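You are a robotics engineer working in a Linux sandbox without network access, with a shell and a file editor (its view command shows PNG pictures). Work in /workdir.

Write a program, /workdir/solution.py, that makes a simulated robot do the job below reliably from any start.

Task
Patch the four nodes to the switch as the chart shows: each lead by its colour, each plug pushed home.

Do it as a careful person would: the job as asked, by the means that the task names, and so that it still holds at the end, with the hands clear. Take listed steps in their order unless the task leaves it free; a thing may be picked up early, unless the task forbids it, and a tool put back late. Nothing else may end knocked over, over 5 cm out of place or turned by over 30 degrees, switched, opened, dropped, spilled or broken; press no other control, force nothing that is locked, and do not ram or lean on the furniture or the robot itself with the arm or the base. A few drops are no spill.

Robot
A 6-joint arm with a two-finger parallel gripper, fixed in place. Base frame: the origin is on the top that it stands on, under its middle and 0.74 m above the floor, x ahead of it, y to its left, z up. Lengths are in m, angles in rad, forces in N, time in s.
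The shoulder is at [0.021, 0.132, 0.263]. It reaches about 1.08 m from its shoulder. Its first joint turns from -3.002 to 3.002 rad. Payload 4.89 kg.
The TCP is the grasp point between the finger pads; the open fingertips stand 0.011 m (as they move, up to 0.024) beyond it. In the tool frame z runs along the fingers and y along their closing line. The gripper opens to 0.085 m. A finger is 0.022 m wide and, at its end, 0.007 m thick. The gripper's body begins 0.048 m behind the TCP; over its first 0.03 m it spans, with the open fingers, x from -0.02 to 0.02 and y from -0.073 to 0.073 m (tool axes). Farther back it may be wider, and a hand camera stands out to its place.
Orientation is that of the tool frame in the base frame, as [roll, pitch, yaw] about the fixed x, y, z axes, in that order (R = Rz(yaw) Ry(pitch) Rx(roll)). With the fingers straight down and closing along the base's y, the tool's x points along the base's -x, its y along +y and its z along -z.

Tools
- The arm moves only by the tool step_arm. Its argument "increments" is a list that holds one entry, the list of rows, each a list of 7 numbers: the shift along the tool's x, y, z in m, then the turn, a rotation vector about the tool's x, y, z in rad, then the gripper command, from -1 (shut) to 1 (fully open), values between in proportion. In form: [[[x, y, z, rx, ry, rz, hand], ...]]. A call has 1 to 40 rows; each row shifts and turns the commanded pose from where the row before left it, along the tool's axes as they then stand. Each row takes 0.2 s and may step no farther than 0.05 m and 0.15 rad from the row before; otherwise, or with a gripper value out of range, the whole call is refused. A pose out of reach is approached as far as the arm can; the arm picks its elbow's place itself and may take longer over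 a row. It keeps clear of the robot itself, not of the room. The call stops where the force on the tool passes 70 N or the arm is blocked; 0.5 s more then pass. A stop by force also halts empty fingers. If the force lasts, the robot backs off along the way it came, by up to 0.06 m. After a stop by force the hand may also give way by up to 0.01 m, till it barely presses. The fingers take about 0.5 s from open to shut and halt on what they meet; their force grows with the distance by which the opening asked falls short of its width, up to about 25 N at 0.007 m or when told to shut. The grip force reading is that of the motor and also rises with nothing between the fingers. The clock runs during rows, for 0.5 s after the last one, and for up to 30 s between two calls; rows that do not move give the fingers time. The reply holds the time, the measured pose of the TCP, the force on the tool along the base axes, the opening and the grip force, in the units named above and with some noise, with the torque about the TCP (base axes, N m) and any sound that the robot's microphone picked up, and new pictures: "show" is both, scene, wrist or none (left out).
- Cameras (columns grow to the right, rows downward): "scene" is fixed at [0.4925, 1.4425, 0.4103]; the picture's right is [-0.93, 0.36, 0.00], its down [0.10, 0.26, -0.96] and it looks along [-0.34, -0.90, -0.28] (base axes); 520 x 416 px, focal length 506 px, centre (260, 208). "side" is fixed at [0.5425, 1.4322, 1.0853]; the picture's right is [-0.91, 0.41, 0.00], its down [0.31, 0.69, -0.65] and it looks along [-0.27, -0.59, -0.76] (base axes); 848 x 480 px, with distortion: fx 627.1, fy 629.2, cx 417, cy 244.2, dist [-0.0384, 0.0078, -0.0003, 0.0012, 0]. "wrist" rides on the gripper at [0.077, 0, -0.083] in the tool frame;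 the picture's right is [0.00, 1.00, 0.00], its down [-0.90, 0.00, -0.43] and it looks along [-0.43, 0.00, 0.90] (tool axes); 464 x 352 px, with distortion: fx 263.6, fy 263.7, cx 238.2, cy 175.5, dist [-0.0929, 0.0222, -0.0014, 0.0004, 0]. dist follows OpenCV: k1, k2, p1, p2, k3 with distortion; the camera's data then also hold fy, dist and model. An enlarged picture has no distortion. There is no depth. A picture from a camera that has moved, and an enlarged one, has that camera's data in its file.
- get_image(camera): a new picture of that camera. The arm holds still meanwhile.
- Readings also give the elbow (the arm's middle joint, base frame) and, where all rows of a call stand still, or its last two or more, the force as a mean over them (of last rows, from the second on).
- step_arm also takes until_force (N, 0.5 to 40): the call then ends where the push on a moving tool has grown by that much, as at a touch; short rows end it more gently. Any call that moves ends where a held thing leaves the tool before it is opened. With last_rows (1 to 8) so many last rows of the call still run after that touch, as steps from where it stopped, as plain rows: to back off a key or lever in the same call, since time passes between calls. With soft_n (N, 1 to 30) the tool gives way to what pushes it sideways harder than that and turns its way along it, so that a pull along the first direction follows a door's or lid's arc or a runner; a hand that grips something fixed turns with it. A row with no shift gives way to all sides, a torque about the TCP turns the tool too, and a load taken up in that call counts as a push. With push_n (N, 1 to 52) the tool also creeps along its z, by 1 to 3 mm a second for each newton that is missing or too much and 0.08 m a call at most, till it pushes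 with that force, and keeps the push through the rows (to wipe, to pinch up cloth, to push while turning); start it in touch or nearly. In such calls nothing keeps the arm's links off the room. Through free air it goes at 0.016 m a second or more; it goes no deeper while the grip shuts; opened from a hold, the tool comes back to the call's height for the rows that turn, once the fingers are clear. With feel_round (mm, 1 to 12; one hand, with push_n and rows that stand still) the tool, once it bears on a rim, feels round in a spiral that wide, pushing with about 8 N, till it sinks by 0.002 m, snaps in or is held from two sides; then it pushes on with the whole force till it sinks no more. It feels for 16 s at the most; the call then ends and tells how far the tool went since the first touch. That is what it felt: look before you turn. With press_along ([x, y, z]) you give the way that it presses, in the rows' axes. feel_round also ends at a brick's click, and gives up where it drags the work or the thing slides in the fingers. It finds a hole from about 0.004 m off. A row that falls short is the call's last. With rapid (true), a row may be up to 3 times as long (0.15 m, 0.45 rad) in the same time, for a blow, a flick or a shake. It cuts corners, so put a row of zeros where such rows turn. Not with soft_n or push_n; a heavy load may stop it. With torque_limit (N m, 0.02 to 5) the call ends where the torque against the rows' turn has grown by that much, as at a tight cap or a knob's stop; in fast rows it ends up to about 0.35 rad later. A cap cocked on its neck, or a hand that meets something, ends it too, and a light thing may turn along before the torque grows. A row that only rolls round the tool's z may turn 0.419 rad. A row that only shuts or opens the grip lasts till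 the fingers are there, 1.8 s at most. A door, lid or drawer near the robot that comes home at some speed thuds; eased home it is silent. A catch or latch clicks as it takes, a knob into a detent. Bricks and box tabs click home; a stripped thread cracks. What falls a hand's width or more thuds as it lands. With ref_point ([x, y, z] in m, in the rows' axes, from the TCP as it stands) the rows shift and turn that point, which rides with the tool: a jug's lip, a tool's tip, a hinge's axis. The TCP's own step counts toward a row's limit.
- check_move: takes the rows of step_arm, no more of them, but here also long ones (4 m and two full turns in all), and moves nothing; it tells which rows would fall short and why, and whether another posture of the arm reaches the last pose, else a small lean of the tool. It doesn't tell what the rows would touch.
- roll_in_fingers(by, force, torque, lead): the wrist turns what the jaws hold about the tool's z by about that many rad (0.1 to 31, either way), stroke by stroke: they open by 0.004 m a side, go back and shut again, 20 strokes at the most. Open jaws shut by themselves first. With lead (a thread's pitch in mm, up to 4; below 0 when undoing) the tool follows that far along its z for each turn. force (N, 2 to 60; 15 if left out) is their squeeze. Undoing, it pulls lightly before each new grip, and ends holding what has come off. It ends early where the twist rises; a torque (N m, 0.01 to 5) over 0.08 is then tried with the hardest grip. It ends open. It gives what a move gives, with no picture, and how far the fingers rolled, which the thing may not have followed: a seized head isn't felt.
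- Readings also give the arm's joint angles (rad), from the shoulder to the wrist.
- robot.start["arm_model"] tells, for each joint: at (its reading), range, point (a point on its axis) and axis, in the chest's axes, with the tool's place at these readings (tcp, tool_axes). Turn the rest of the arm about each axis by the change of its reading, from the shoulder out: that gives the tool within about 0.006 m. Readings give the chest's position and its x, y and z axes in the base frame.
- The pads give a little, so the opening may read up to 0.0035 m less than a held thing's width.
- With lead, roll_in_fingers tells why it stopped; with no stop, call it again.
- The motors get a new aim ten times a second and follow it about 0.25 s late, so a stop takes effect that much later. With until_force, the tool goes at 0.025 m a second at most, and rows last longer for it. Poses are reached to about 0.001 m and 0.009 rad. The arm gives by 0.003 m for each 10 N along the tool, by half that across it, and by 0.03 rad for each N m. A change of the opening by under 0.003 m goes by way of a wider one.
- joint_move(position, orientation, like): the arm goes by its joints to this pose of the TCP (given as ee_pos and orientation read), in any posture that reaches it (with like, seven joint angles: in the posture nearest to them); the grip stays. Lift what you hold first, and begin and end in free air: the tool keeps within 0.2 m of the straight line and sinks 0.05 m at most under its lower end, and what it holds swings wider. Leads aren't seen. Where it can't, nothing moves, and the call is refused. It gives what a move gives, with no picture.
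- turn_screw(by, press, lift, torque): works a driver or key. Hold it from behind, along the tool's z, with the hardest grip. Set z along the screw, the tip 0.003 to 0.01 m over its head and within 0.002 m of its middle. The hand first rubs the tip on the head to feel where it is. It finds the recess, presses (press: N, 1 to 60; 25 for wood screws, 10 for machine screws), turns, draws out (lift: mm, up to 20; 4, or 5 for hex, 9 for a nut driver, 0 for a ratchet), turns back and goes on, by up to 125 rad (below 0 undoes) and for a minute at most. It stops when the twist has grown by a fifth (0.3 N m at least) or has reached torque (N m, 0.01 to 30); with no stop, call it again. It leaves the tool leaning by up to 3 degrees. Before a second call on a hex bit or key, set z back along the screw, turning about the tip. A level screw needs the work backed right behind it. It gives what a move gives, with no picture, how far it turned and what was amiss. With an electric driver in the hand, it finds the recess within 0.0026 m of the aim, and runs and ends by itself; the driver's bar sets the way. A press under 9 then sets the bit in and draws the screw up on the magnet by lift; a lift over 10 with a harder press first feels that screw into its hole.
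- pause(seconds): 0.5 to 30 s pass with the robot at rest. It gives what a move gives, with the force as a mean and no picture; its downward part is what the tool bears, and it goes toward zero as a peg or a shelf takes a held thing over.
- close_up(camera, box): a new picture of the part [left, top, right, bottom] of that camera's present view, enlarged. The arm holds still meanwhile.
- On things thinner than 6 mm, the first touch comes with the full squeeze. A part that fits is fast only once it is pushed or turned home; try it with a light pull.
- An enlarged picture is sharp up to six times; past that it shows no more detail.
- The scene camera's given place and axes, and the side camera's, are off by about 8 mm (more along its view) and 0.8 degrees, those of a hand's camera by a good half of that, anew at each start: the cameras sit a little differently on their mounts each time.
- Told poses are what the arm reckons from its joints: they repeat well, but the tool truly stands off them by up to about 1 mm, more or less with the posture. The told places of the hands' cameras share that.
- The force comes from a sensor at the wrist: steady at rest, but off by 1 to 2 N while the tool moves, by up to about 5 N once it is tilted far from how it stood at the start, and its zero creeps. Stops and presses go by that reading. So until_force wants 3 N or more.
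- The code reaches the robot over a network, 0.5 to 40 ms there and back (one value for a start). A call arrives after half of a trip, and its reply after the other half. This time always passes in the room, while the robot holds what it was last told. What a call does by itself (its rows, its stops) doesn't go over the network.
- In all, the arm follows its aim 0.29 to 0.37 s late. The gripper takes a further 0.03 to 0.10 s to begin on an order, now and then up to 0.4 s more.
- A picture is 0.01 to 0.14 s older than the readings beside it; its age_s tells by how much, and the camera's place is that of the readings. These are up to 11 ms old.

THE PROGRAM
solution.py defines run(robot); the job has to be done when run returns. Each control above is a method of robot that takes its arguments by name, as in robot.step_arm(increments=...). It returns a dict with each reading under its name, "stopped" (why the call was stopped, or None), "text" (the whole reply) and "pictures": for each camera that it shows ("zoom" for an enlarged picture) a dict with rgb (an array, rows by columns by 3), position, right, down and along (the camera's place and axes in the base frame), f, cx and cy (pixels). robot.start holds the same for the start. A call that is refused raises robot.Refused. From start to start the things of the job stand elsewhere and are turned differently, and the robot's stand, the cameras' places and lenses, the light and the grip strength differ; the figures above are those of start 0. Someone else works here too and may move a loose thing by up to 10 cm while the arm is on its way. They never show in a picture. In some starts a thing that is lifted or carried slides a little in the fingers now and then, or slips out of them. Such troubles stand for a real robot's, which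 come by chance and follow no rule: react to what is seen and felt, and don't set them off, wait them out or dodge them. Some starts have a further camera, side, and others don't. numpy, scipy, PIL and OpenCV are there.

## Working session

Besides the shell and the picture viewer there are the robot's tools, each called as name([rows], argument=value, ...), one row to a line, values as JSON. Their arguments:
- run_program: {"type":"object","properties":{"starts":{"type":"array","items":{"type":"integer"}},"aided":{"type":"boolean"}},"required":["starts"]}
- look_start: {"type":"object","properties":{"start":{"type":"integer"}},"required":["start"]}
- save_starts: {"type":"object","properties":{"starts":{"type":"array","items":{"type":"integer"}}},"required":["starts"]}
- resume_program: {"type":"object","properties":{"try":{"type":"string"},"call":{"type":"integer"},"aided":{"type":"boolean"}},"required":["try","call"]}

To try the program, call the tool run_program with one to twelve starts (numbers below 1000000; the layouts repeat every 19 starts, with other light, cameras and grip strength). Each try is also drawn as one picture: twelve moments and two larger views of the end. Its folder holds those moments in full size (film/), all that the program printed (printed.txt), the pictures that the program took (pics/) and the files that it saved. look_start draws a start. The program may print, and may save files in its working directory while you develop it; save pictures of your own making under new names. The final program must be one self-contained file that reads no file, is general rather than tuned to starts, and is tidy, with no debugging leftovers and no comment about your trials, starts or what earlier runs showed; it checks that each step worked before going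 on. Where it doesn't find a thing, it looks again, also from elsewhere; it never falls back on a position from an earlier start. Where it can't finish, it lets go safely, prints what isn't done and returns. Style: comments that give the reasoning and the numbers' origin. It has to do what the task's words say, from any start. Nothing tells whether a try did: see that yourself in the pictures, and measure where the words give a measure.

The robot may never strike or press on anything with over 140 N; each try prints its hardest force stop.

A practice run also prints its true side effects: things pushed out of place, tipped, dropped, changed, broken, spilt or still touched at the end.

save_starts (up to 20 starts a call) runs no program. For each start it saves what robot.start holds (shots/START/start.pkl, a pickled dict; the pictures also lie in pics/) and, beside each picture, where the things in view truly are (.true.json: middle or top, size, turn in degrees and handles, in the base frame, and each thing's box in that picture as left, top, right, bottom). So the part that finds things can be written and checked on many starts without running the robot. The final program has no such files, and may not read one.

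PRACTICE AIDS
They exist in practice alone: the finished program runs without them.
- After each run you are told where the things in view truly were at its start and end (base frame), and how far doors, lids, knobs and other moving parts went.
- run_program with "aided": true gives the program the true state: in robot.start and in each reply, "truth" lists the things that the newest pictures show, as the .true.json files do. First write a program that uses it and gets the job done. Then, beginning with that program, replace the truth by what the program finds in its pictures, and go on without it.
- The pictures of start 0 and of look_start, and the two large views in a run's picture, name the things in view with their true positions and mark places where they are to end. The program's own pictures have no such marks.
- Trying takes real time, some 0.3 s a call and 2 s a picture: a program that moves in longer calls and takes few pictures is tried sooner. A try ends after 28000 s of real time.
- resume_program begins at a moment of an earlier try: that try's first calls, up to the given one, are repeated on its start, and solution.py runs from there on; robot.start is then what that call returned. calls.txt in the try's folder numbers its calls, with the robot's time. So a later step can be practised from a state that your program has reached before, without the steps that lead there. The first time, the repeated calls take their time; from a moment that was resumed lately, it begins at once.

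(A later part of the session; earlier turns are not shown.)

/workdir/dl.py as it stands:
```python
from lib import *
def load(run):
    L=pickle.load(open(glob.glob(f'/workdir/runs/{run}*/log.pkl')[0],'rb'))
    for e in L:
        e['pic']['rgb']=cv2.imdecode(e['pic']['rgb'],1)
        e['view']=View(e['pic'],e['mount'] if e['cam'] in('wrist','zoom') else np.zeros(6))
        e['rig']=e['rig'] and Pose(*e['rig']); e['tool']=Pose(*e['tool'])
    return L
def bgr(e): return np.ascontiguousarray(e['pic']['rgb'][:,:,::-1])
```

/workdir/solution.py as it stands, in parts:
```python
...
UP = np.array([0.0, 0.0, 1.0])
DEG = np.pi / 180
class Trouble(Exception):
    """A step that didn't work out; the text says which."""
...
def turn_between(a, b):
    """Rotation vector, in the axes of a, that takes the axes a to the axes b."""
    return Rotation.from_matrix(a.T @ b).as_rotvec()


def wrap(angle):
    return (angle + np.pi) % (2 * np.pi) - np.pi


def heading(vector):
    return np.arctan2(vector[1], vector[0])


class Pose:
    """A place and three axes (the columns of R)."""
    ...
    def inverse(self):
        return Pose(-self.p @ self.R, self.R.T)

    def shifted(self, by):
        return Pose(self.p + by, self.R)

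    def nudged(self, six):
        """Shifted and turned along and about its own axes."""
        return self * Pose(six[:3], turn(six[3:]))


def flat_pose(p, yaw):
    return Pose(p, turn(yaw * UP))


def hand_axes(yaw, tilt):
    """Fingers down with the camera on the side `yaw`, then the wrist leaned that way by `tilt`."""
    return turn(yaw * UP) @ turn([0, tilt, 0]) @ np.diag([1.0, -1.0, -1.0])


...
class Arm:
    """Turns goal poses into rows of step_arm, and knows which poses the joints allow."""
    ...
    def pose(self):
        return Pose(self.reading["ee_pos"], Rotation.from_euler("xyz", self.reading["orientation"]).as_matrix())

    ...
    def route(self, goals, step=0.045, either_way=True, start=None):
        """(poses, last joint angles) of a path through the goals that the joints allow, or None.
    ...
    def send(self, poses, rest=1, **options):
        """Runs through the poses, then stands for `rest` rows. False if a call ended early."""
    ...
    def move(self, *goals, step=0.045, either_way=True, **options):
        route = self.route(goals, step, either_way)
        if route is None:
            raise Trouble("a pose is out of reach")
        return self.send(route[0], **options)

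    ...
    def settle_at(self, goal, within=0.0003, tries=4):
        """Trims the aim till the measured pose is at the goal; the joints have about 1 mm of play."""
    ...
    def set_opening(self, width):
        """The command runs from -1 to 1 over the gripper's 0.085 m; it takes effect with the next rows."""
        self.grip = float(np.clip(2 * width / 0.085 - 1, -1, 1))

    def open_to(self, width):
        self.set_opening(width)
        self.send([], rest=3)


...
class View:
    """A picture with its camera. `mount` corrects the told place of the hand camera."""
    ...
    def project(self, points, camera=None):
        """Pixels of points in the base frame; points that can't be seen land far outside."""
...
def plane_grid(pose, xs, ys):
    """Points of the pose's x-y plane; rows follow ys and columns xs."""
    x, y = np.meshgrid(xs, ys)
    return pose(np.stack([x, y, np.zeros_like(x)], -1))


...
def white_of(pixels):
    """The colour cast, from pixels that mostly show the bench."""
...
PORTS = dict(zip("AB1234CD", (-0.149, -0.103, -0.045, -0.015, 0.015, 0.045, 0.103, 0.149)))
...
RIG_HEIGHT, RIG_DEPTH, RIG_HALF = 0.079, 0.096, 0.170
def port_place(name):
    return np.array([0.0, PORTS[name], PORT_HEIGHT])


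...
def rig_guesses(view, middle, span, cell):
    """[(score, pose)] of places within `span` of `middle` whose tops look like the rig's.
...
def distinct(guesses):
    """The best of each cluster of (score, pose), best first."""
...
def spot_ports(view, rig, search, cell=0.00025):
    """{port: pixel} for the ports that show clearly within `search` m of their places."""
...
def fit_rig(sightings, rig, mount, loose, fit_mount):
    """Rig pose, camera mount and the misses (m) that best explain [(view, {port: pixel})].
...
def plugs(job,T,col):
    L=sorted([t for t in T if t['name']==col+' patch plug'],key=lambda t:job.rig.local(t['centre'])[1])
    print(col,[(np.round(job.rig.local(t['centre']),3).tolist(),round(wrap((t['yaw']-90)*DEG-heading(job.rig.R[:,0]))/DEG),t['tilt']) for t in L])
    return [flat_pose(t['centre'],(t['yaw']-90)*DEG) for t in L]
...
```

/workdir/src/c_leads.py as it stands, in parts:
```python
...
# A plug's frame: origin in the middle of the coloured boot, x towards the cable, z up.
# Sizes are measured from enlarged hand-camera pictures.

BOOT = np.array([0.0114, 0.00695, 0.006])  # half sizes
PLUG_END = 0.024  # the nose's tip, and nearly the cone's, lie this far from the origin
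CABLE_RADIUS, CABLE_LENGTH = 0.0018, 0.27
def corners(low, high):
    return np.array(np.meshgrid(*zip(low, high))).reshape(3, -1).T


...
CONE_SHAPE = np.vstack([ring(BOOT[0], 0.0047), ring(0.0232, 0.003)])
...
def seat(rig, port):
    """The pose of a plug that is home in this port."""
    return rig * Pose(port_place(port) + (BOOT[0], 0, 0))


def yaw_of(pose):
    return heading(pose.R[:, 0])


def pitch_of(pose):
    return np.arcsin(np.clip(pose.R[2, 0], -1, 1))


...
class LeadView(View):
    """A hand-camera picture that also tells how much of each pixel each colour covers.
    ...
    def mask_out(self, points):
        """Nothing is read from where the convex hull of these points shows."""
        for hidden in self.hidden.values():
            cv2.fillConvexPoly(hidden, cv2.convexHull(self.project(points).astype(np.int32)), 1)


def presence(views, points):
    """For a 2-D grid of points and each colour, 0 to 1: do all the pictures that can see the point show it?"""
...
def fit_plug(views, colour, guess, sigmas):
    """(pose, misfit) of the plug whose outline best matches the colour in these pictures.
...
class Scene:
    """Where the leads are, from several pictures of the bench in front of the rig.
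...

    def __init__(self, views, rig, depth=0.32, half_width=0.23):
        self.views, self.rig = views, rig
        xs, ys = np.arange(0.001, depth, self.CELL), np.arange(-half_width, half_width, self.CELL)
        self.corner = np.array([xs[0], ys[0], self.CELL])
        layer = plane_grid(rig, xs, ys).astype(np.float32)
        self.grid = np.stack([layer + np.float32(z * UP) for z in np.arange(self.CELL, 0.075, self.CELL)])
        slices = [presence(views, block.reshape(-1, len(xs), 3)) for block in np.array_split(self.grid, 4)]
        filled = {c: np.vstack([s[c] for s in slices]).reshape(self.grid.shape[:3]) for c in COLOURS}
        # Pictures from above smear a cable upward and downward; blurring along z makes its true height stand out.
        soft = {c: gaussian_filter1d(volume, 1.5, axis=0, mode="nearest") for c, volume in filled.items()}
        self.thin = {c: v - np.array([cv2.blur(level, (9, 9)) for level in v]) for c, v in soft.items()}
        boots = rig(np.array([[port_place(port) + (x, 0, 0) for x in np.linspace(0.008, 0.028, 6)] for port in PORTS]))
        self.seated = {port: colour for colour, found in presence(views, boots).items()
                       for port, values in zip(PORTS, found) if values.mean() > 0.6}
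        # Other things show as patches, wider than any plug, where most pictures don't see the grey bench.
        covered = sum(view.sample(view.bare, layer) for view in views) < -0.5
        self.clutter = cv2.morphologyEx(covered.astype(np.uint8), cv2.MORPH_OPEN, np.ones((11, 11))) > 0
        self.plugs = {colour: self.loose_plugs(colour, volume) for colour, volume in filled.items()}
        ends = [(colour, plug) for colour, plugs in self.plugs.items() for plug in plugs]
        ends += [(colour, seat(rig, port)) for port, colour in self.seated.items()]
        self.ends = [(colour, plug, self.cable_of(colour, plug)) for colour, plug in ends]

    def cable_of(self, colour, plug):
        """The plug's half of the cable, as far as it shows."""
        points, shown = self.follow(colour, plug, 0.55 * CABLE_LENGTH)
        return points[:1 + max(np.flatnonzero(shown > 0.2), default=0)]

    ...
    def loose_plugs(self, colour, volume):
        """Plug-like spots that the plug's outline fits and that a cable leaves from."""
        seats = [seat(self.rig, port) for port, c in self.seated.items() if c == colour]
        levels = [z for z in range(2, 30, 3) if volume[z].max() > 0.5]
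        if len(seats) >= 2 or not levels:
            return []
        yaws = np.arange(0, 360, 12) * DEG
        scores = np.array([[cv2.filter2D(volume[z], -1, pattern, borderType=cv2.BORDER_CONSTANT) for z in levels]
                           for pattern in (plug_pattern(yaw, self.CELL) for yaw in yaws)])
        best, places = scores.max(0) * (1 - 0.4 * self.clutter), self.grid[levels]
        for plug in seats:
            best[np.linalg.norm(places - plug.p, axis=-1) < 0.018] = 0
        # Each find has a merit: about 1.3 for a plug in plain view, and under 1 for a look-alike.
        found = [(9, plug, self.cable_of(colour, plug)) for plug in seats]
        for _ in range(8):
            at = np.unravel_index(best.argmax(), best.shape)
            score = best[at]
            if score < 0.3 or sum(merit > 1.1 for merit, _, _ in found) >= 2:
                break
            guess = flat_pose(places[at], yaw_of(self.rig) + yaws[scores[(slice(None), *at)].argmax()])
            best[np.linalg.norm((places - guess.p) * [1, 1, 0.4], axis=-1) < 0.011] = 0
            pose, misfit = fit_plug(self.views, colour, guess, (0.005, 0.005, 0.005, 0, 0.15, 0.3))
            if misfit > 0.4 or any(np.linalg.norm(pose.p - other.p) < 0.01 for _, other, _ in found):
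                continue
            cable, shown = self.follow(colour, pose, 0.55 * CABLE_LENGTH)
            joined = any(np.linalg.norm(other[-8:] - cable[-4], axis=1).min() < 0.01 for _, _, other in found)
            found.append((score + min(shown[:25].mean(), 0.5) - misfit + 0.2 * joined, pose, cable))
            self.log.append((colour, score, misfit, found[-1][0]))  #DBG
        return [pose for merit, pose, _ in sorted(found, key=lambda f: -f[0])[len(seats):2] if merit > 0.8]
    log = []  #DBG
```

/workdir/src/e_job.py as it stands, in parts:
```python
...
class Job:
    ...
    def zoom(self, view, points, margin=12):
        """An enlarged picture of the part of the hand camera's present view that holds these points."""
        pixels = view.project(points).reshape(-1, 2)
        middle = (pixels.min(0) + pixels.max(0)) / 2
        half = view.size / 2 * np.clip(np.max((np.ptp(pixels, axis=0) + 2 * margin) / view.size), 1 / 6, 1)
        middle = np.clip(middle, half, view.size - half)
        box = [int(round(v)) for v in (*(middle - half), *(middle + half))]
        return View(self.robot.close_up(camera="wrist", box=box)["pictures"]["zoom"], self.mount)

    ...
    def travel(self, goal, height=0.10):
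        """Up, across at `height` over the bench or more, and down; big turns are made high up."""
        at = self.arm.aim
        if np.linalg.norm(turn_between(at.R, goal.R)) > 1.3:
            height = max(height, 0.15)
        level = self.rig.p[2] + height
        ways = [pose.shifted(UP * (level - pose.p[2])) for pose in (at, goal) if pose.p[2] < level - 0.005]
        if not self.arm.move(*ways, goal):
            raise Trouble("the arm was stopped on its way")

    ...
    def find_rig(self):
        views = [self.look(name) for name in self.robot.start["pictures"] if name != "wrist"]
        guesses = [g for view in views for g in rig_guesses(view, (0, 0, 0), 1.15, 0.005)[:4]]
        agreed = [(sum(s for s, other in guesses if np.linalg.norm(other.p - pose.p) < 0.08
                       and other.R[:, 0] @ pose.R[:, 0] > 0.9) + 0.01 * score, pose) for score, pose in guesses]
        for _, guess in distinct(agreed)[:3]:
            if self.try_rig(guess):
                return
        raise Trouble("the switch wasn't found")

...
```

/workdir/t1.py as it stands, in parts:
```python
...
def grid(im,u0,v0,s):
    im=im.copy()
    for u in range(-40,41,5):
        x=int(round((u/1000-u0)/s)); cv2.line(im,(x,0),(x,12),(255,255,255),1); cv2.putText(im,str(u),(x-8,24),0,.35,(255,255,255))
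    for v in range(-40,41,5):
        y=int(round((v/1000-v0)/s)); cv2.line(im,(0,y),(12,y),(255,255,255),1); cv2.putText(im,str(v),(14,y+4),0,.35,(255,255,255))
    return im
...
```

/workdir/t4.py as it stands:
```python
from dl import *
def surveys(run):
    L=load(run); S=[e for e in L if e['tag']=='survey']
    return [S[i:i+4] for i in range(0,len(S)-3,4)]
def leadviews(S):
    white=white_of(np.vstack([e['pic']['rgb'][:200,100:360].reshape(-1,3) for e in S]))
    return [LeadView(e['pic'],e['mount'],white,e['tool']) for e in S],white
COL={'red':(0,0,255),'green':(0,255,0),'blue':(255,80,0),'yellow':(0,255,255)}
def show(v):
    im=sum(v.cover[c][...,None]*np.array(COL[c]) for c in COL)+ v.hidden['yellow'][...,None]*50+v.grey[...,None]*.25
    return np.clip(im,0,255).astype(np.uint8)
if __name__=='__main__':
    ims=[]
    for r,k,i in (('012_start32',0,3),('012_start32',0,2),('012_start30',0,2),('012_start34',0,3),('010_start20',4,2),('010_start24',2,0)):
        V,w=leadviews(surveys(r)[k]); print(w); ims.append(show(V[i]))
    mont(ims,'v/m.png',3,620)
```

View /workdir/v/m.png

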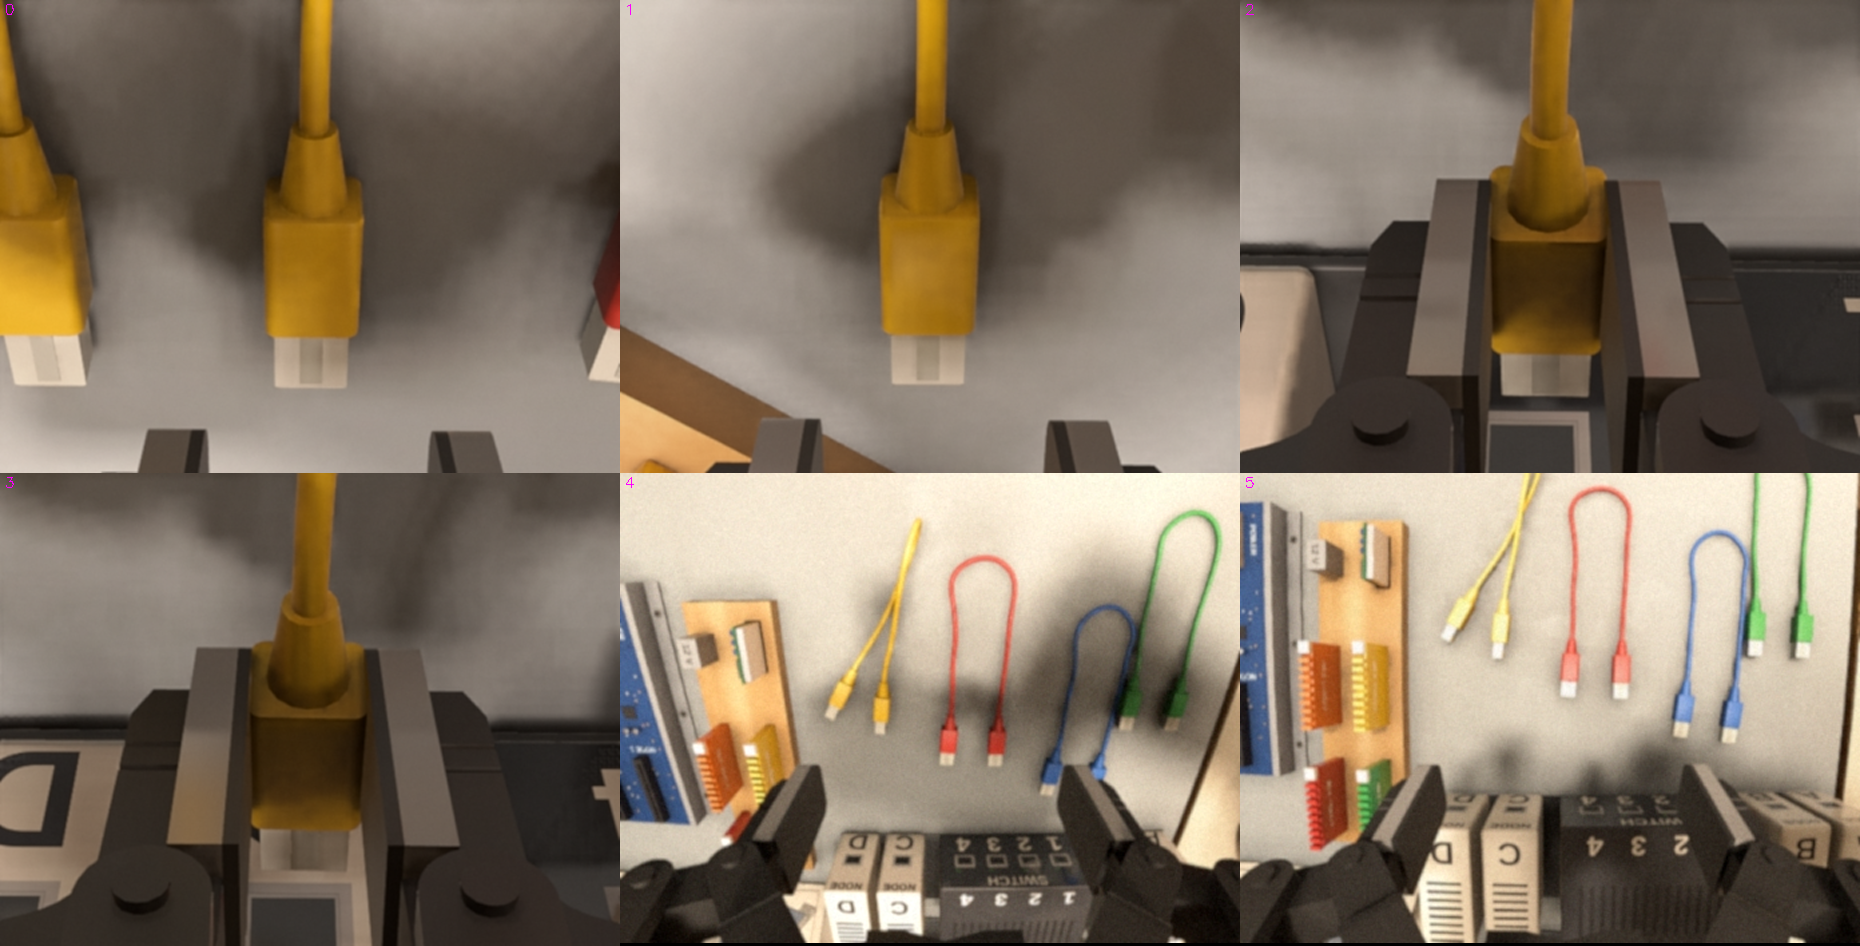

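```bash
cd /workdir && git init -q 2>/dev/null; mkdir -p old && cp src/e_job.py old/e_job_draft.py && rm src/e_job.py && cat > src/e_grasp.py <<'E'


# ---------------------------------------------------------------- where the hand fits

TIP, FINGER_HALF = 0.024, 0.011  # with the hand nearly shut, the fingertips stand 0.024 m beyond the TCP
TILT = 15 * DEG  # leaning back this much keeps the finger links off the rig's top edge
# The hand's outline by height over the fingertips: half its thickness, and how far it stands out
# beyond the pads. The fingers are measured from pictures, the body is as specified.
HAND_HEIGHTS = (0.0, 0.012, 0.036, 0.05, 0.07, 0.10, 0.11)
HAND_THICKNESS = (0.011, 0.011, 0.014, 0.015, 0.02, 0.02, 0.045)
HAND_FLANK = (0.007, 0.011, 0.016, 0.034, 0.055, 0.062, 0.062)
CAMERA_BALL = np.array([0.077, 0, -0.083]), 0.025
CLEAN = 9.0  # a grasp that costs less than this touches nothing but its plug


def hold_on(along, tilt, rise=0.0, yaw=0.0):
    """The tool in a plug's frame, with the fingers' low corner 0.8 mm + `rise` over the plug's underside."""
    axes = hand_axes(yaw, tilt)
    height = 0.0008 + rise + FINGER_HALF * abs(np.sin(tilt)) - BOOT[2]
    return Pose((along, 0, height) - TIP * axes[:, 2], axes)


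def lowest(tool):
    """The height of the fingertips' lowest corner."""
    return tool.p[2] + TIP * tool.R[2, 2] - FINGER_HALF * abs(tool.R[2, 0])


def gaps(tool, opening, balls):
    """From balls (x, y, z, radius): the least gap to the whole hand, and to the shaft that the tips come down."""
    local = tool.local(balls[:, :3])
    x, y = np.abs(local[:, :2]).T - balls[:, 3]
    y, up = y - opening / 2, TIP - local[:, 2] + balls[:, 3]
    whole = np.max([x - np.interp(up, HAND_HEIGHTS, HAND_THICKNESS), y - np.interp(up, HAND_HEIGHTS, HAND_FLANK), -up], 0)
    camera = np.linalg.norm(local - CAMERA_BALL[0], axis=1) - CAMERA_BALL[1]
    # The height of what lies on the bench is known three times as well as its place.
    shaft = np.max([x - FINGER_HALF, y - np.interp(up, HAND_HEIGHTS[:2], HAND_FLANK[:2]), -3 * up], 0)
    return np.minimum(whole, camera).min(initial=1), shaft.min(initial=1)


def balls(points, radius=0.0):
    points = np.reshape(points, (-1, 3))
    return np.column_stack([points, np.broadcast_to(radius, len(points))])


def plug_balls(plug):
    return balls(plug([(x, 0, 0) for x in (-0.019, -0.012, -0.005, 0.005, 0.017)]), (0.005, 0.005, 0.0065, 0.0065, 0.004))


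def rig_balls(rig):
    along = np.linspace(-RIG_HALF, RIG_HALF, 35)
    face = plane_grid(Pose(rig.p, rig.R[:, [1, 2, 0]]), along, np.linspace(0, RIG_HEIGHT, 9))
    return balls(np.vstack([face, plane_grid(rig.shifted(RIG_HEIGHT * UP), np.linspace(-RIG_DEPTH, 0, 9), along)
                            .transpose(1, 0, 2)]))


class Grasp:
    """`tool` is where the hand closes; `hold` is its pose in the plug's frame once the jaws have squared the plug."""

    def __init__(self, cost, tool, opening, hold, by_cable=False):
        self.cost, self.tool, self.opening, self.hold, self.by_cable = cost, tool, opening, hold, by_cable


class Room:
    """What stands round one plug: `firm` things that the hand must not touch, and `loose` leads.

    The leads of the colours in `without` are left out, for planning where they have been carried off.
    """

    def __init__(self, scene, plug=None, without=()):
        self.floor = scene.rig.p[2]
        # The pictures don't tell how high other things are; they are taken to rise steeply to 55 mm.
        inset = cv2.distanceTransform(scene.clutter.astype(np.uint8), cv2.DIST_L2, 3) * scene.CELL
        tops = scene.grid[0] + np.minimum(0.008 + 2 * inset, 0.055)[..., None] * UP
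        self.things = balls(tops[::3, ::3][scene.clutter[::3, ::3]])
        firm, loose, self.own = [rig_balls(scene.rig), self.things], [np.zeros((0, 4))], np.zeros((0, 3))
        for colour, other, cable in scene.ends:
            cable = cable.copy()
            cable[cable[:, 2] < self.floor + 0.0055, 2] = self.floor + CABLE_RADIUS
            if other is plug:
                self.own = cable
            elif colour not in without:
                (firm if scene.is_seated(other) else loose).append(plug_balls(other))
                loose.append(balls(cable, CABLE_RADIUS))
        self.firm, self.loose = np.vstack(firm), np.vstack(loose)

    def cost(self, tool, opening, loose):
        """0 with 3 mm to spare, 10 where a fingertip meets a lead, and endless where the hand meets a firm thing."""
        if gaps(tool, opening, self.firm)[0] < 0.001:
            return np.inf
        whole, shaft = gaps(tool, opening, loose)
        return 10 * np.clip(1 - shaft / 0.003, 0, 3) + 100 * np.clip(-whole, 0, 0.02)

    def on_floor(self, tool, height):
        return tool.shifted(UP * max(0, self.floor + height - lowest(tool)))

    def boot_grasps(self, plug, to_insert=True):
        """Grasps across the boot, cheapest first.

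        To insert, the fingers must lean back and stop short of the boot's front, or they would meet the rig.
        """
        loose = np.vstack([self.loose, balls(self.own[3:], CABLE_RADIUS)])
        stances = [(0.003, 15, 0), (0.0065, 15, 0), (0.005, 8, 0), (0.003, 25, 0)]
        if not to_insert:
            stances += [(along, tilt, yaw) for along in (-0.005, 0, 0.006) for tilt, yaw in ((0, 0), (-15, 0), (0, 180), (15, 180))]
        found = []
        for (along, tilt, yaw), skew, rise, spare in itertools.product(
                stances, (0, 10, -10, 20, -20, 30, -30), (0, 0.002, 0.004), (0.005, 0.003)):
            if rise + 2 * FINGER_HALF * abs(np.sin(tilt * DEG)) > 0.01:  # too little of the pads would bear
                continue
            hold, squared = hold_on(along, tilt * DEG, rise, yaw * DEG), plug.nudged([0, 0, 0, 0, 0, skew * DEG])
            tool = self.on_floor(squared * hold, 0.0008)
            opening = 2 * (BOOT[1] * np.cos(skew * DEG) + BOOT[0] * abs(np.sin(skew * DEG)) + spare)
            oddness = (abs(skew) / 9 + abs(tilt - 15) / 20 + yaw / 180 + 400 * rise
                       + 150 * abs(along - 0.003) + 400 * (0.005 - spare))
            found.append(Grasp(0.6 * oddness + self.cost(tool, opening, loose), tool, opening, squared.inverse() * tool))
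        return sorted((g for g in found if g.cost < np.inf), key=lambda g: g.cost)

    def cable_grasps(self, plug):
        """Pinches of the cable, cheapest first; near the plug it is stiff enough to steer the plug by."""
        found = []
        for i in range(4, len(self.own) - 2):
            rest = np.vstack([self.own[:i - 4], self.own[i + 5:]])
            loose = np.vstack([self.loose, plug_balls(plug), balls(rest, CABLE_RADIUS)])
            for yaw in (0, np.pi):
                axes = hand_axes(heading(self.own[i + 2] - self.own[i - 2]) + yaw, 0)
                tool = self.on_floor(Pose(self.own[i] + (TIP - 0.007) * UP, axes), 0.0002)
                cost = 0.15 * i + yaw / 3 + self.cost(tool, 0.015, loose)
                found.append(Grasp(cost, tool, 0.015, flat_pose(plug.p, yaw_of(plug)).inverse() * tool, by_cable=True))
        return sorted((g for g in found if g.cost < np.inf), key=lambda g: g.cost)

    def crowding(self, points):
        """How far, summed up, other things come within 25 mm of these points on the bench."""
        others = np.vstack([self.things, self.loose])
        apart = np.linalg.norm(points[:, None, :2] - others[:, :2], axis=-1) - others[:, 3]
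        return np.clip(0.025 - apart.min(1, initial=1), 0, None).sum()

    def side(self, plug):
        """1 if the lead bends away to the plug's left, else -1."""
        return 1 if plug.local(self.own[-8:])[:, 1].mean() > 0 else -1
E
cat > src/f_job.py <<'E'


# ---------------------------------------------------------------- the job

NOSE = PLUG_END - BOOT[0]  # how deep a plug goes in
U_WIDTH = 0.045  # a free lead springs into a U with its plugs this far apart
HIGH, LOW = 0.20, 0.07  # carrying heights: with the whole lead off the bench, and just over the plugged cables
SNAG = 8  # N; a lead weighs next to nothing, and the rig begins to slide at about 18 N
# Hand stations (x, y, z, yaw, tilt in the rig's frame). No two share a y, or the parallel cables
# would seem to meet in the air.
SURVEY = [(0.06, -0.09, 0.19, 0, -0.35), (0.18, -0.03, 0.19, 0, -0.05), (0.18, 0.09, 0.19, 0, -0.05), (0.06, 0.04, 0.19, 0, -0.35)]
WIDE_SURVEY = [(0.10, 0.17, 0.19, 0, -0.35), (0.26, 0.05, 0.21, 0, -0.3), (0.26, -0.12, 0.21, 0, -0.3), (0.10, -0.20, 0.19, 0, -0.35)]


class Job:
    def __init__(self, robot):
        self.robot, self.arm = robot, Arm(robot)
        self.mount, self.rig, self.white = np.zeros(6), None, np.ones(3)
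        self.wanted = {}  # port: colour
        self.home = set()  # ports whose plug has latched and stood a pull
        self.failures = dict.fromkeys(COLOURS, 0)
        self.moves = dict.fromkeys(COLOURS, 0)  # how often each lead was laid elsewhere

    # ------------------------------------------------------------ looking and getting about

    def picture(self, camera="wrist"):
        return self.robot.get_image(camera=camera)["pictures"][camera]

    def look(self):
        return View(self.picture(), self.mount)

    def enlarged(self, view, points, margin=12):
        """An enlarged picture of the part of the hand camera's present view that holds these points."""
        pixels = view.project(points).reshape(-1, 2)
        middle = (pixels.min(0) + pixels.max(0)) / 2
        half = view.size / 2 * np.clip(np.max((np.ptp(pixels, axis=0) + 2 * margin) / view.size), 1 / 6, 1)
        middle = np.clip(middle, half, view.size - half)
        box = [int(round(v)) for v in (*(middle - half), *(middle + half))]
        return self.robot.close_up(camera="wrist", box=box)["pictures"]["zoom"]

    def station(self, x, y, z, yaw=0.0, tilt=0.0):
        return self.rig * Pose([x, y, z], hand_axes(yaw, tilt))

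    def at_height(self, pose, height):
        return pose.shifted(UP * (self.rig.p[2] + height - pose.p[2]))

    def travel(self, goal, height=0.12):
        """Up, across at `height` over the bench or more, and down; big turns are made higher up."""
        arm = self.arm
        if np.linalg.norm(arm.aim.p - arm.pose.p) > 0.0015:  # a push or a stop has left the aim unknown
            arm.aim = arm.pose
        if np.linalg.norm(turn_between(arm.aim.R, goal.R)) > 1.3:
            height = max(height, 0.15)
        ways = [self.at_height(pose, height) for pose in (arm.aim, goal) if pose.p[2] < self.rig.p[2] + height - 0.005]
        if not arm.move(*ways, goal):
            raise Trouble("the arm was stopped on its way")

    def visit(self, stations, height=0.12):
        """Goes to each station that is in reach, with the hand wide open, and yields there."""
        self.arm.set_opening(0.085)
        for station in stations:
            goal = self.station(*station)
            if self.arm.route([goal]):
                self.travel(goal, height)
                yield

    # ------------------------------------------------------------ the rig and the chart

    def find_rig(self):
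        views = [View(self.picture(name)) for name in self.robot.start["pictures"] if name != "wrist"]
        guesses = [g for view in views for g in rig_guesses(view, (0, 0, 0), 1.15, 0.005)[:4]]
        agreed = [(sum(s for s, other in guesses if np.linalg.norm(other.p - pose.p) < 0.08
                       and other.R[:, 0] @ pose.R[:, 0] > 0.9) + 0.01 * score, pose) for score, pose in guesses]
        for _, guess in distinct(agreed)[:3]:
            self.rig = guess
            if self.sight_rig() and self.calibrate():
                return
        raise Trouble("the switch wasn't found")

    def sight_rig(self):
        """Finds the rig from above, to a few mm."""
        for _ in self.visit([(0.06, 0, 0.33), (0.06, -0.12, 0.30)], height=0.33):
            guesses = rig_guesses(self.look(), self.rig.p, 0.35, 0.0025)
            if guesses and guesses[0][0] > 0.25:
                self.rig = guesses[0][1]
                return True
        return False

    def calibrate(self):
        """The ports, seen from several sides, tell both where the rig is and how the hand camera sits."""
        stations = [(0.12, 0, 0.19, 0, 0.8), (0.09, -0.05, 0.11, -0.6, 0.6), (0.09, 0.02, 0.11, 0.5, 0.6),
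                    (0.09, 0, 0.08, 0, 0.9), (0.06, -0.06, 0.09, 0, TILT), (0.06, 0.06, 0.09, 0, TILT)]
        pictures, rough, misses = [], self.rig, [np.inf]
        for _ in self.visit(stations, height=0):
            pictures.append(self.picture())
            views = [View(picture, self.mount) for picture in pictures]
            sightings = [(view, spot_ports(view, self.rig, 0.012 if len(views) == 1 else 0.005)) for view in views]
            if len(sightings[0][1]) < 4:
                return False
            self.rig, self.mount, misses = fit_rig(sightings, rough, self.mount, (0.02, 0.02, 0.003, 0.1), True)
        return np.median(misses) < 0.0006

    def track_rig(self, views, slack):
        """The rig stands loose, so it is followed by its free ports. False if none of them shows."""
        sightings = [(view, spot_ports(view, self.rig, 0.008)) for view in views]
        if not any(spots for _, spots in sightings):
            return False
        rig = fit_rig(sightings, self.rig, self.mount, (0.002, 0.002, 0.0001, 0.012), False)[0]
        ends = [port_place("A"), port_place("D")]
        moved = np.linalg.norm(rig(ends) - self.rig(ends), axis=1).max()
        moved > 0.0008 and print("  rig", [''.join(s) for _, s in sightings], (self.rig.local(rig(ends)) - ends)[:, :2].ravel() * 1000)  #DBG
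        if moved > slack:
            self.rig = rig
        return True

    def read_chart(self):
        sheet = self.rig(corners((-0.19, -0.15, 0.02), (-0.19, 0.15, 0.26)))
        for _ in self.visit([(0.08, 0, 0.2, 0, 1.15), (0.12, -0.05, 0.22, 0, 1.3), (0.15, 0.05, 0.16, 0, 1.3), (0.2, 0, 0.25, 0, 1.2)]):
            view = self.look()
            chart = read_chart(View(self.enlarged(view, sheet), self.mount)) or read_chart(view)
            if chart:
                self.wanted = {port: colour for colour, ports in chart.items() for port in ports}
                return
        raise Trouble("the chart couldn't be read")

    # ------------------------------------------------------------ the leads

    def bench_views(self, stations):
        shots = [(self.picture(), self.arm.pose) for _ in self.visit(stations)]
        if stations is SURVEY:  # the upper middle of these pictures is bench
            self.white = white_of(np.vstack([picture["rgb"][:200, 100:360] for picture, _ in shots]))
        return [LeadView(picture, self.mount, self.white, hand) for picture, hand in shots]

    def survey(self):
        self.robot.tag = "survey"  #DBG
        views = self.bench_views(SURVEY)
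        if len(self.home) < len(PORTS) and not self.track_rig(views, 0.0015):
            print("  rig lost")  #DBG
        scene = Scene(views, self.rig, self.home)
        if len(scene.ends) < len(PORTS):
            self.robot.tag = "wide"  #DBG
            scene = Scene(views + self.bench_views(WIDE_SURVEY), self.rig, self.home, 0.42, 0.32)
        self.robot.scene(scene)  #DBG
        return scene

    def ports_of(self, colour):
        """The lead's two ports, in the order of the rig's y."""
        return sorted((port for port in self.wanted if self.wanted[port] == colour), key=PORTS.get)

    def reachable(self, grasps, limit=np.inf):
        """The cheapest grasp that the wrist gets to by the short way round, so that it won't wind up the cable."""
        for grasp in grasps[:60]:
            if grasp.cost < limit and self.arm.route([grasp.tool.nudged([0, 0, -0.1, 0, 0, 0]), grasp.tool], either_way=False):
                return grasp
        return None

    def resting(self, port, side, depth, apart=0.11):
        """How the free plug lies, as measured, with the other one in this port and the cable bowed between them."""
        yaw = -side * (7 + 510 * depth) * DEG * apart / 0.11
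        return self.rig * flat_pose((depth, PORTS[port] + side * apart, BOOT[2]), yaw)

    def cost_of_resting(self, room, plug):
        if room.crowding(plug_balls(plug)[:, :3]) > 0.11:
            return 40
        grasp = self.reachable(room.boot_grasps(plug))
        return min(grasp.cost, 30) if grasp else 30

    def advance(self, scene, colour):
        """Does one thing that brings this lead nearer to being patched."""
        ports = self.ports_of(colour)
        for port in ports:
            if port in scene.seated and port not in self.home:
                return self.push_again(scene, colour, port)
        free = [port for port in ports if port not in self.home]
        if not scene.plugs[colour]:
            raise Trouble(f"no free {colour} plug shows")
        if len(free) == 2:
            blocker = self.blocker(scene, colour)
            return self.lay_elsewhere(scene, blocker) if blocker else self.first_plug(scene, colour)
        plug = scene.plugs[colour][0]
        room = Room(scene, plug)
        grasp = self.reachable(room.boot_grasps(plug), CLEAN + 4 * self.moves[colour])
        if grasp is None:
            return self.lay_elsewhere(scene, colour)
        hold = self.pick(colour, plug, grasp)
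        self.carry(hold, [self.at_height(self.arm.aim * hold.inverse(), LOW), self.before(free[0])])
        self.insert(colour, free[0], hold)

    def blocker(self, scene, colour):
        """The outermost untouched lead with a plug where this lead's loop will lie, if there is one."""
        low, high = (PORTS[port] for port in self.ports_of(colour))
        depth = 0.195 - 0.27 * (high - low)  # measured: loops reach 0.16 m out over 0.06, 0.13 over 0.16; plus a plug
        inside = [(self.rig.local(plug.p)[0], other) for other, plugs in scene.plugs.items() for plug in plugs
                  if other != colour and other not in scene.seated.values() and self.moves[other] < 3
                  and self.rig.local(plug.p)[0] < depth and low - 0.035 < self.rig.local(plug.p)[1] < high + 0.035]
        return max(inside)[1] if inside else None

    def first_plug(self, scene, colour):
        """Lays the lead down beside its port, then draws one plug away sideways, so that the other stays in the open.

        Carried straight in, the stiff cable would push the other plug up against the rig.
        """
        cleared, options = Room(scene, without=[colour]), []
        for plug in scene.plugs[colour]:
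            room = Room(scene, plug)
            grasp, side = self.reachable(room.boot_grasps(plug), CLEAN + 4 * self.moves[colour]), room.side(plug)
            port = self.ports_of(colour)[side < 0]
            for depth in (0.07, 0.085, 0.10, 0.115, 0.13) if grasp else ():
                cost = grasp.cost + self.cost_of_resting(cleared, self.resting(port, side, depth)) + 20 * abs(depth - 0.09)
                options.append((cost, plug, grasp, port, self.rig * Pose((depth, PORTS[port] + 0.07 * side, LOW))))
        if not options:
            return self.lay_elsewhere(scene, colour)
        cost, plug, grasp, port, launch = min(options, key=lambda option: option[0])
        print("  first", colour, port, self.rig.local(launch.p), [(o[3], round(o[0], 1)) for o in options])  #DBG
        hold = self.pick(colour, plug, grasp)
        self.carry(hold, self.overhead(hold, launch, HIGH) + [launch, self.before(port)])
        self.insert(colour, port, hold)

    def lay_elsewhere(self, scene, colour):
        """Moves a lead out of the way, or a plug to where it can be taken well."""
        self.moves[colour] += 1
        options = []
        for plug in scene.plugs[colour]:
            room = Room(scene, plug)
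            for grasps, extra in ((room.boot_grasps(plug, to_insert=False), 0), (room.cable_grasps(plug), 4)):
                grasp = self.reachable(grasps)
                if grasp:
                    options.append((grasp.cost + extra, plug, grasp, room.side(plug)))
        if not options:
            raise Trouble(f"the {colour} lead can't be taken anywhere")
        _, plug, grasp, side = min(options, key=lambda option: option[0])
        cleared, anchors = Room(scene, without=[colour]), [port for port, c in scene.seated.items() if c == colour]
        if anchors:
            side = 1 if anchors[0] == self.ports_of(colour)[0] else -1
            places = [self.resting(anchors[0], side, depth, apart) for depth in (0.06, 0.09, 0.12) for apart in (0.05, 0.08, 0.11, 0.14)]
            costs = [self.cost_of_resting(cleared, place) + 5 * (np.linalg.norm(place.p - plug.p) < 0.025) for place in places]
        else:
            outline = np.array([(x, y * side, 0) for x in (-0.02, -0.01, 0, 0.01, 0.02, 0.06, 0.1, 0.14) for y in (0, U_WIDTH)])
            places = [self.rig * Pose((x, y - side * U_WIDTH / 2, BOOT[2])) for x in (0.19, 0.215, 0.24) for y in np.linspace(-0.14, 0.14, 29)]
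            costs = [10 * cleared.crowding(place(outline)) + np.linalg.norm(place.p - plug.p) for place in places]
        for place in (places[i] for i in np.argsort(costs)):
            if self.arm.route([place * grasp.hold], either_way=False):
                break
        else:
            raise Trouble(f"there is no room for the {colour} lead")
        print("  lay", colour, self.rig.local(place.p), round(min(costs), 2), grasp.by_cable)  #DBG
        hold = self.pick(colour, plug, grasp)
        if grasp.by_cable:  # the plug may lie under something, so it is drawn out before it is lifted
            self.carry(hold, [(self.arm.aim * hold.inverse()).nudged([0.025, 0, 0.004, 0, 0, 0])])
        self.carry(hold, self.overhead(hold, place, LOW if anchors else HIGH) + [self.at_height(place, 0.04)])
        self.let_go()

    # ------------------------------------------------------------ handling a plug

    def pick(self, colour, plug, grasp):
        """Checks from close by that the plug is still there, and takes it. Gives the tool's pose in the plug's frame."""
        arm, tool = self.arm, grasp.tool
        arm.set_opening(grasp.opening)
        self.travel(tool.nudged([0, 0, -0.1, 0, 0, 0]))
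        above = tool.nudged([0, 0, -0.05, 0, 0, 0])
        if not arm.move(above, step=0.015, until_force=SNAG):
            raise Trouble(f"something is in the way over the {colour} plug")
        self.robot.tag = "above"  #DBG
        if not grasp.by_cable:
            view = LeadView(self.enlarged(self.look(), plug(corners((-0.03, -0.02, 0), (0.035, 0.02, 0)))), self.mount, self.white)
            lying = plug.p[2] < self.rig.p[2] + BOOT[2] + 0.001
            seen, misfit = fit_plug([view], colour, plug, (0.003, 0.003, 0 if lying else 0.002, 0, 0.08, 0.1))
            print("  above", plug.local(seen.p) * 1000, round(wrap(yaw_of(seen) - yaw_of(plug)) / DEG), round(pitch_of(seen) / DEG), round(misfit, 3), lying, end="")  #DBG
            if misfit > 0.45 or np.linalg.norm(seen.p - plug.p) > 0.007:
                raise Trouble(f"the {colour} plug isn't where it was")
            if misfit < 0.15:
                tool = seen * plug.inverse() * tool
                tool = tool.shifted(UP * max(0, self.rig.p[2] + 0.0008 - lowest(tool)))
                plug = seen
        arm.move(tool.nudged([0, 0, -0.04, 0, 0, 0]), step=0.01)
        miss = arm.aim.p - arm.pose.p
        if not arm.move(tool.shifted(miss * [1, 1, 0]), step=0.01, until_force=5) and arm.pose.p[2] > tool.p[2] + 0.002:
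            raise Trouble(f"the fingers met something beside the {colour} plug")
        arm.open_to(0)
        print("  cost", round(grasp.cost, 1), "grip", arm.opening, arm.force)  #DBG
        if not (0.0015 < arm.opening < 0.0055 if grasp.by_cable else 0.0135 < arm.opening < 0.016):
            raise Trouble(f"the fingers didn't close on the {colour} lead as they should")
        slip = grasp.hold.R @ (tool.R.T @ (arm.pose.p - tool.p))
        return grasp.hold.shifted(slip * [1, 0, 1])

    def overhead(self, hold, place, height):
        """Plug poses straight up from here and over `place`, at this height or as near it as the arm reaches."""
        for level in np.arange(height, 0.04, -0.025):
            ways = [self.at_height(pose, level) for pose in (self.arm.aim * hold.inverse(), place)]
            if self.arm.route([pose * hold for pose in ways], either_way=False):
                return ways
        raise Trouble("the lead can't be carried there")

    def carry(self, hold, ways):
        if not self.arm.move(*[pose * hold for pose in ways], step=0.02, either_way=False, until_force=SNAG):
            raise Trouble("the lead slipped out" if self.arm.opening < 0.0015 else "the lead caught on something")

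    def before(self, port):
        """A plug's pose well out from the port and over the cables beside it."""
        return self.rig * Pose((0.065, PORTS[port], LOW))

    def line_up(self, colour, port, hold):
        """Looks at the port and at the plug in the fingers, which may have slid. Gives the hold as it is now."""
        arm = self.arm
        self.carry(hold, [seat(self.rig, port).nudged([NOSE + 0.02, 0, 0, 0, 0, 0])])
        self.robot.tag = "hover" + port  #DBG
        view, plug = self.look(), arm.pose * hold.inverse()
        self.track_rig([view], 0.0)
        close = LeadView(self.enlarged(view, np.vstack([plug(CONE_SHAPE), self.rig(port_place(port) - 0.009 * UP)]), 20),
                         self.mount, self.white, slack=8)
        for side in (1, -1):  # the pads mirror the plug's colour
            close.mask_out(plug(corners((-0.016, side * 0.0052, -0.006), (0.013, side * 0.012, 0.006))))
        seen, misfit = fit_plug([close], colour, plug, (0.005, 0.001, 0.005, 0, 0.2, 0))
        shift, pitch = plug.local(seen.p), pitch_of(seen) - pitch_of(plug)
        print("  hover", port, shift * 1000, round(pitch / DEG, 1), round(misfit, 3))  #DBG
        if misfit > 0.08:
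            return hold
        if np.linalg.norm(shift) < 0.0025 and abs(pitch) < 4 * DEG:  # within the picture's error but for sideways
            return hold.shifted(-shift * [0, 1, 0])
        return seen.inverse() * arm.pose

    def insert(self, colour, port, hold):
        for _ in range(3):
            hold = self.line_up(colour, port, hold)
            if gaps(seat(self.rig, port) * hold, 0.02, rig_balls(self.rig))[0] < 0:
                raise Trouble(f"the {colour} plug sits too badly in the fingers to be pushed home")
            mouth = seat(self.rig, port).nudged([NOSE + 0.003, 0, 0, 0, 0, 0])
            self.carry(hold, [mouth])
            self.arm.settle_at(mouth * hold)
            if self.push_home(port, hold):
                return
        raise Trouble(f"the {colour} plug doesn't go into port {port}")

    def push_home(self, port, hold):
        """Pushes in small steps till the latch snaps, tries it with a pull and lets go. False if it isn't fast."""
        arm, out = self.arm, self.rig.R[:, 0]
        unloaded, goal = arm.force, (seat(self.rig, port) * hold).p
        push, felt, log = 0.0, False, []
        for _ in range(16):
            # The arm gives 0.4 mm per N, so a step of 1.5 mm adds under 4 N.
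            arm.shift(-out * (0.003 if push < 3.5 else 0.0015), step=0.003, rest=2)
            push, to_go = (arm.force - unloaded) @ out, (arm.pose.p - goal) @ out
            log.append(f"{to_go * 1000:.1f}/{push:.0f}")  #DBG
            if "snap" in arm.reading["text"] or push > 17 or to_go < -0.004:
                break
            if push > 6.5 and to_go > 0.007:  # the nose bears on the port's rim
                if felt:
                    break
                felt = True
                arm.send([], rest=2, push_n=7, feel_round=3, press_along=(-out @ arm.aim.R).tolist())
                log.append("feel")  #DBG
        snapped = "snap" in arm.reading["text"]
        print("  push", *log, snapped, self.rig.R.T @ (arm.pose.p - goal) * 1000, end="")  #DBG
        if to_go > 0.005:
            arm.shift(out * 0.02, step=0.005)
            return False
        deepest = arm.pose.p
        for _ in range(8):  # a loose plug slides out under 4 N
            arm.shift(out * (0.0015 + 0.0004 * max(push - 1, 0)), rest=2)
            push, back = (arm.force - unloaded) @ out, (arm.pose.p - deepest) @ out
            if push < -4 or back > 0.005:
                break
        print(" pull", round(push, 1), round(back * 1000, 1))  #DBG
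        if push > -4 or back > (0.003 if snapped else 0.0015):
            return False
        arm.shift(-out * 0.0015)
        self.home.add(port)
        self.release(0.020)
        return True

    def push_again(self, scene, colour, port):
        """Takes a plug that sits in its port but isn't known to be fast, and pushes it home."""
        plug = seat(self.rig, port).nudged([0.003, 0, 0, 0, 0, 0])
        hold = hold_on(0.003, TILT)
        hold = self.pick(colour, plug, Grasp(0, plug * hold, 0.021, hold))
        if not self.push_home(port, hold):
            self.insert(colour, port, hold)

    def release(self, opening):
        self.arm.open_to(opening)
        self.arm.shift(-0.07 * self.arm.aim.R[:, 2], step=0.02)

    def let_go(self):
        """Sets down what the fingers hold, clear of the rig, and lifts the hand away."""
        arm = self.arm
        if arm.grip == -1 and arm.opening > 0.0015 and lowest(arm.pose) > self.rig.p[2] + 0.006:
            arm.shift(self.rig.R[:, 0] * max(0, 0.07 - self.rig.local(arm.pose.p)[0]), until_force=SNAG)
            arm.shift(UP * (self.rig.p[2] + 0.002 - lowest(arm.pose)), until_force=4)
        self.release(arm.opening + 0.007 if arm.grip == -1 else arm.opening)

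    def undone(self):
        return [colour for colour in COLOURS if not self.home.issuperset(self.ports_of(colour))]

    def patch(self):
        """Looks anew before each step, since a lead that is moved drags on the others."""
        for _ in range(45):
            scene = self.survey()
            self.home &= set(scene.seated)
            if not self.undone():
                return

            def urgency(colour):
                """A begun lead comes first, then the wide arches, so that the short loops lie on top of them."""
                low, high = self.ports_of(colour)
                nearest = min((self.rig.local(plug.p)[0] for plug in scene.plugs[colour]), default=1)
                return self.failures[colour] // 3, colour not in scene.seated.values(), round(PORTS[low] - PORTS[high], 2), nearest

            colour = min(self.undone(), key=urgency)
            try:
                self.advance(scene, colour)
            except Trouble as trouble:
                print(f"{trouble}; looking again")
                self.failures[colour] += 1
                self.let_go()
                self.robot.trouble()  #DBG


def run(robot):
    robot = Tap(robot)  #DBG
    job = Job(robot)
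    robot.job = job  #DBG
    try:
        job.find_rig()
        job.read_chart()
        job.patch()
    except (Trouble, robot.Refused) as trouble:
        print(f"Stopped: {trouble}")
    finally:  #DBG
        robot.dump()  #DBG
    missing = [port for port in PORTS if port not in job.home]
    print("Not patched: " + ", ".join(missing) if missing else "All four leads are patched and latched.")
E
python - <<'E'
s=open('/workdir/src/c_leads.py').read()
s=s.replace("def __init__(self, views, rig, depth=0.32, half_width=0.23):","def __init__(self, views, rig, filled_ports=(), depth=0.32, half_width=0.23):")
s=s.replace('''        self.seated = {port: colour for colour, found in presence(views, boots).items()
                       for port, values in zip(PORTS, found) if values.mean() > 0.6}
''','''        self.seated = {port: colour for colour, found in presence(views, boots).items()
                       for port, values in zip(PORTS, found) if values.mean() > (0.35 if port in filled_ports else 0.6)}
''')
s=s.replace('''    def cable_of(self''','''    def is_seated(self, plug):
        return not any(plug is other for plugs in self.plugs.values() for other in plugs)

    def cable_of(self''')
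s=s.replace('''        return [pose for merit, pose, _ in sorted(found, key=lambda f: -f[0])[len(seats):2] if merit > 0.8]
''','''        plugs = [pose for merit, pose, _ in sorted(found, key=lambda f: -f[0])[len(seats):2] if merit > 0.8]
        # Heights come out up to 3 mm too great, and a plug on a cable lies 3.6 mm up: anything less is flat on the bench.
        floor = self.rig.p[2] + BOOT[2]
        return [fit_plug(self.views, colour, flat_pose((*plug.p[:2], floor), yaw_of(plug)), (0.003, 0.003, 0, 0, 0, 0.1))[0]
                if plug.p[2] < floor + 0.0033 else plug for plug in plugs]
''')
open('/workdir/src/c_leads.py','w').write(s)
E
cat > devlog.py <<'E'


# ---- development only: keeps every picture with the true state
import pickle, time
np.set_printoptions(precision=1, suppress=True, linewidth=200)
LOG = []
class Tap:
    def __init__(self, robot):
        self._r = robot; self.start = robot.start; self.Refused = robot.Refused; self.tag = ''; self.job = None; self.truth = {}; self.n = 0; self.k = 0; self.troubles = 0
        self.seen = {}
    def __getattr__(self, name):
        f = getattr(self._r, name)
        def call(**k):
            r = f(**k); self.n += 1
            if r.get('stopped'): print('   [%d stop: %s]' % (self.n, r['stopped'][:70]))
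            for cam, p in r.get('pictures', {}).items():
                q = dict(p); q['rgb'] = cv2.imencode('.png', p['rgb'])[1]
                j = self.job
                LOG.append(dict(tag=self.tag, cam=cam, n=self.n, k=self.k, pic=q, truth=r.get('truth'), rig=j.rig and (j.rig.p, j.rig.R), mount=j.mount.copy(),
                                tool=(j.arm.pose.p, j.arm.pose.R), opening=j.arm.opening, home=set(j.home)))
            return r
        return call
    def scene(self, sc):
        t = ' '.join('%s(%.0f,%.0f,%.0f,%.0f°)' % (c[0], *sc.rig.local(p.p) * 1000, wrap(yaw_of(p) - yaw_of(sc.rig)) / DEG) for c, P in sc.plugs.items() for p in P)
        print('S%d #%d' % (self.k, self.n), ''.join(sc.seated), t); self.k += 1
    def trouble(self):
        self.troubles += 1
        if self.troubles >= 7: raise Trouble('too many troubles (dev)')
    def dump(self):
        pickle.dump(LOG, open('log.pkl', 'wb'))
E
sed -i 's/print("  first", colour, port, self.rig.local(launch.p),/print("  first", colour, port, self.rig.local(launch.p) * 1000,/; s/print("  lay", colour, self.rig.local(place.p),/print("  lay", colour, self.rig.local(place.p) * 1000,/' src/f_job.py
cat > mk.sh <<'E'
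cd /workdir; cat src/[a-y]_*.py devlog.py > solution.py; python -c "import ast;ast.parse(open('solution.py').read())"
E
sh mk.sh; python - <<'E'
import sys; sys.path.insert(0,'/workdir')
from t4 import *
for r,k in(('012_start31',0),('010_start20',3)):
    S=surveys(r)[k]; V,w=leadviews(S); sc=Scene(V,S[0]['rig'])
    for c,P in sc.plugs.items():
        for p in P:
            t=time.time(); room=Room(sc,p); g=room.boot_grasps(p); t1=time.time()-t; g2=room.cable_grasps(p)
            print(c,sc.rig.local(p.p),room.side(p),[round(x.cost,1) for x in g[:3]],[round(x.cost,1) for x in g2[:2]],round(t1,2))
E
```

```text
red [0.0758 0.0118 0.006 ] 1 [np.float64(0.0), np.float64(0.3), np.float64(0.3)] [np.float64(0.6), np.float64(0.8)] 0.03
red [0.0726 0.0548 0.006 ] -1 [np.float64(0.0), np.float64(0.3), np.float64(0.3)] [np.float64(0.6), np.float64(0.8)] 0.03
yellow [0.1375 0.1303 0.006 ] -1 [np.float64(0.0), np.float64(0.3), np.float64(0.3)] [np.float64(0.6), np.float64(0.8)] 0.03
yellow [0.1451 0.0879 0.006 ] 1 [np.float64(0.0), np.float64(0.3), np.float64(0.3)] [np.float64(0.6), np.float64(0.8)] 0.03
green [ 0.1376 -0.1462  0.006 ] 1 [np.float64(2.1), np.float64(2.5), np.float64(2.7)] [np.float64(1.3), np.float64(1.5)] 0.03
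green [ 0.1449 -0.1036  0.006 ] -1 [np.float64(1.9), np.float64(2.0), np.float64(2.1)] [np.float64(2.0), np.float64(2.1)] 0.03
blue [ 0.052  -0.1011  0.006 ] 1 [np.float64(0.0), np.float64(0.3), np.float64(0.3)] [np.float64(0.6), np.float64(0.8)] 0.03
blue [ 0.0634 -0.0596  0.006 ] -1 [np.float64(0.0), np.float64(0.3), np.float64(0.3)] [np.float64(0.6), np.float64(0.8)] 0.03
red [0.0976 0.0247 0.006 ] 1 [np.float64(16.3), np.float64(16.6), np.float64(16.6)] [np.float64(1.0), np.float64(1.2)] 0.02
red [0.0975 0.0675 0.006 ] -1 [np.float64(17.0), np.float64(17.9), np.float64(18.0)] [np.float64(1.8), np.float64(2.0)] 0.03
green [ 0.0242 -0.0629  0.006 ] -1 [np.float64(0.6), np.float64(0.6), np.float64(0.6)] [np.float64(16.8), np.float64(17.9)] 0.02
blue [ 0.1067 -0.0156  0.006 ] -1 [np.float64(0.0), np.float64(0.3), np.float64(0.3)] [np.float64(0.6), np.float64(0.8)] 0.02
blue [ 0.096  -0.0578  0.006 ] 1 [np.float64(1.5), np.float64(1.6), np.float64(2.0)] [np.float64(2.4), np.float64(2.6)] 0.02
```

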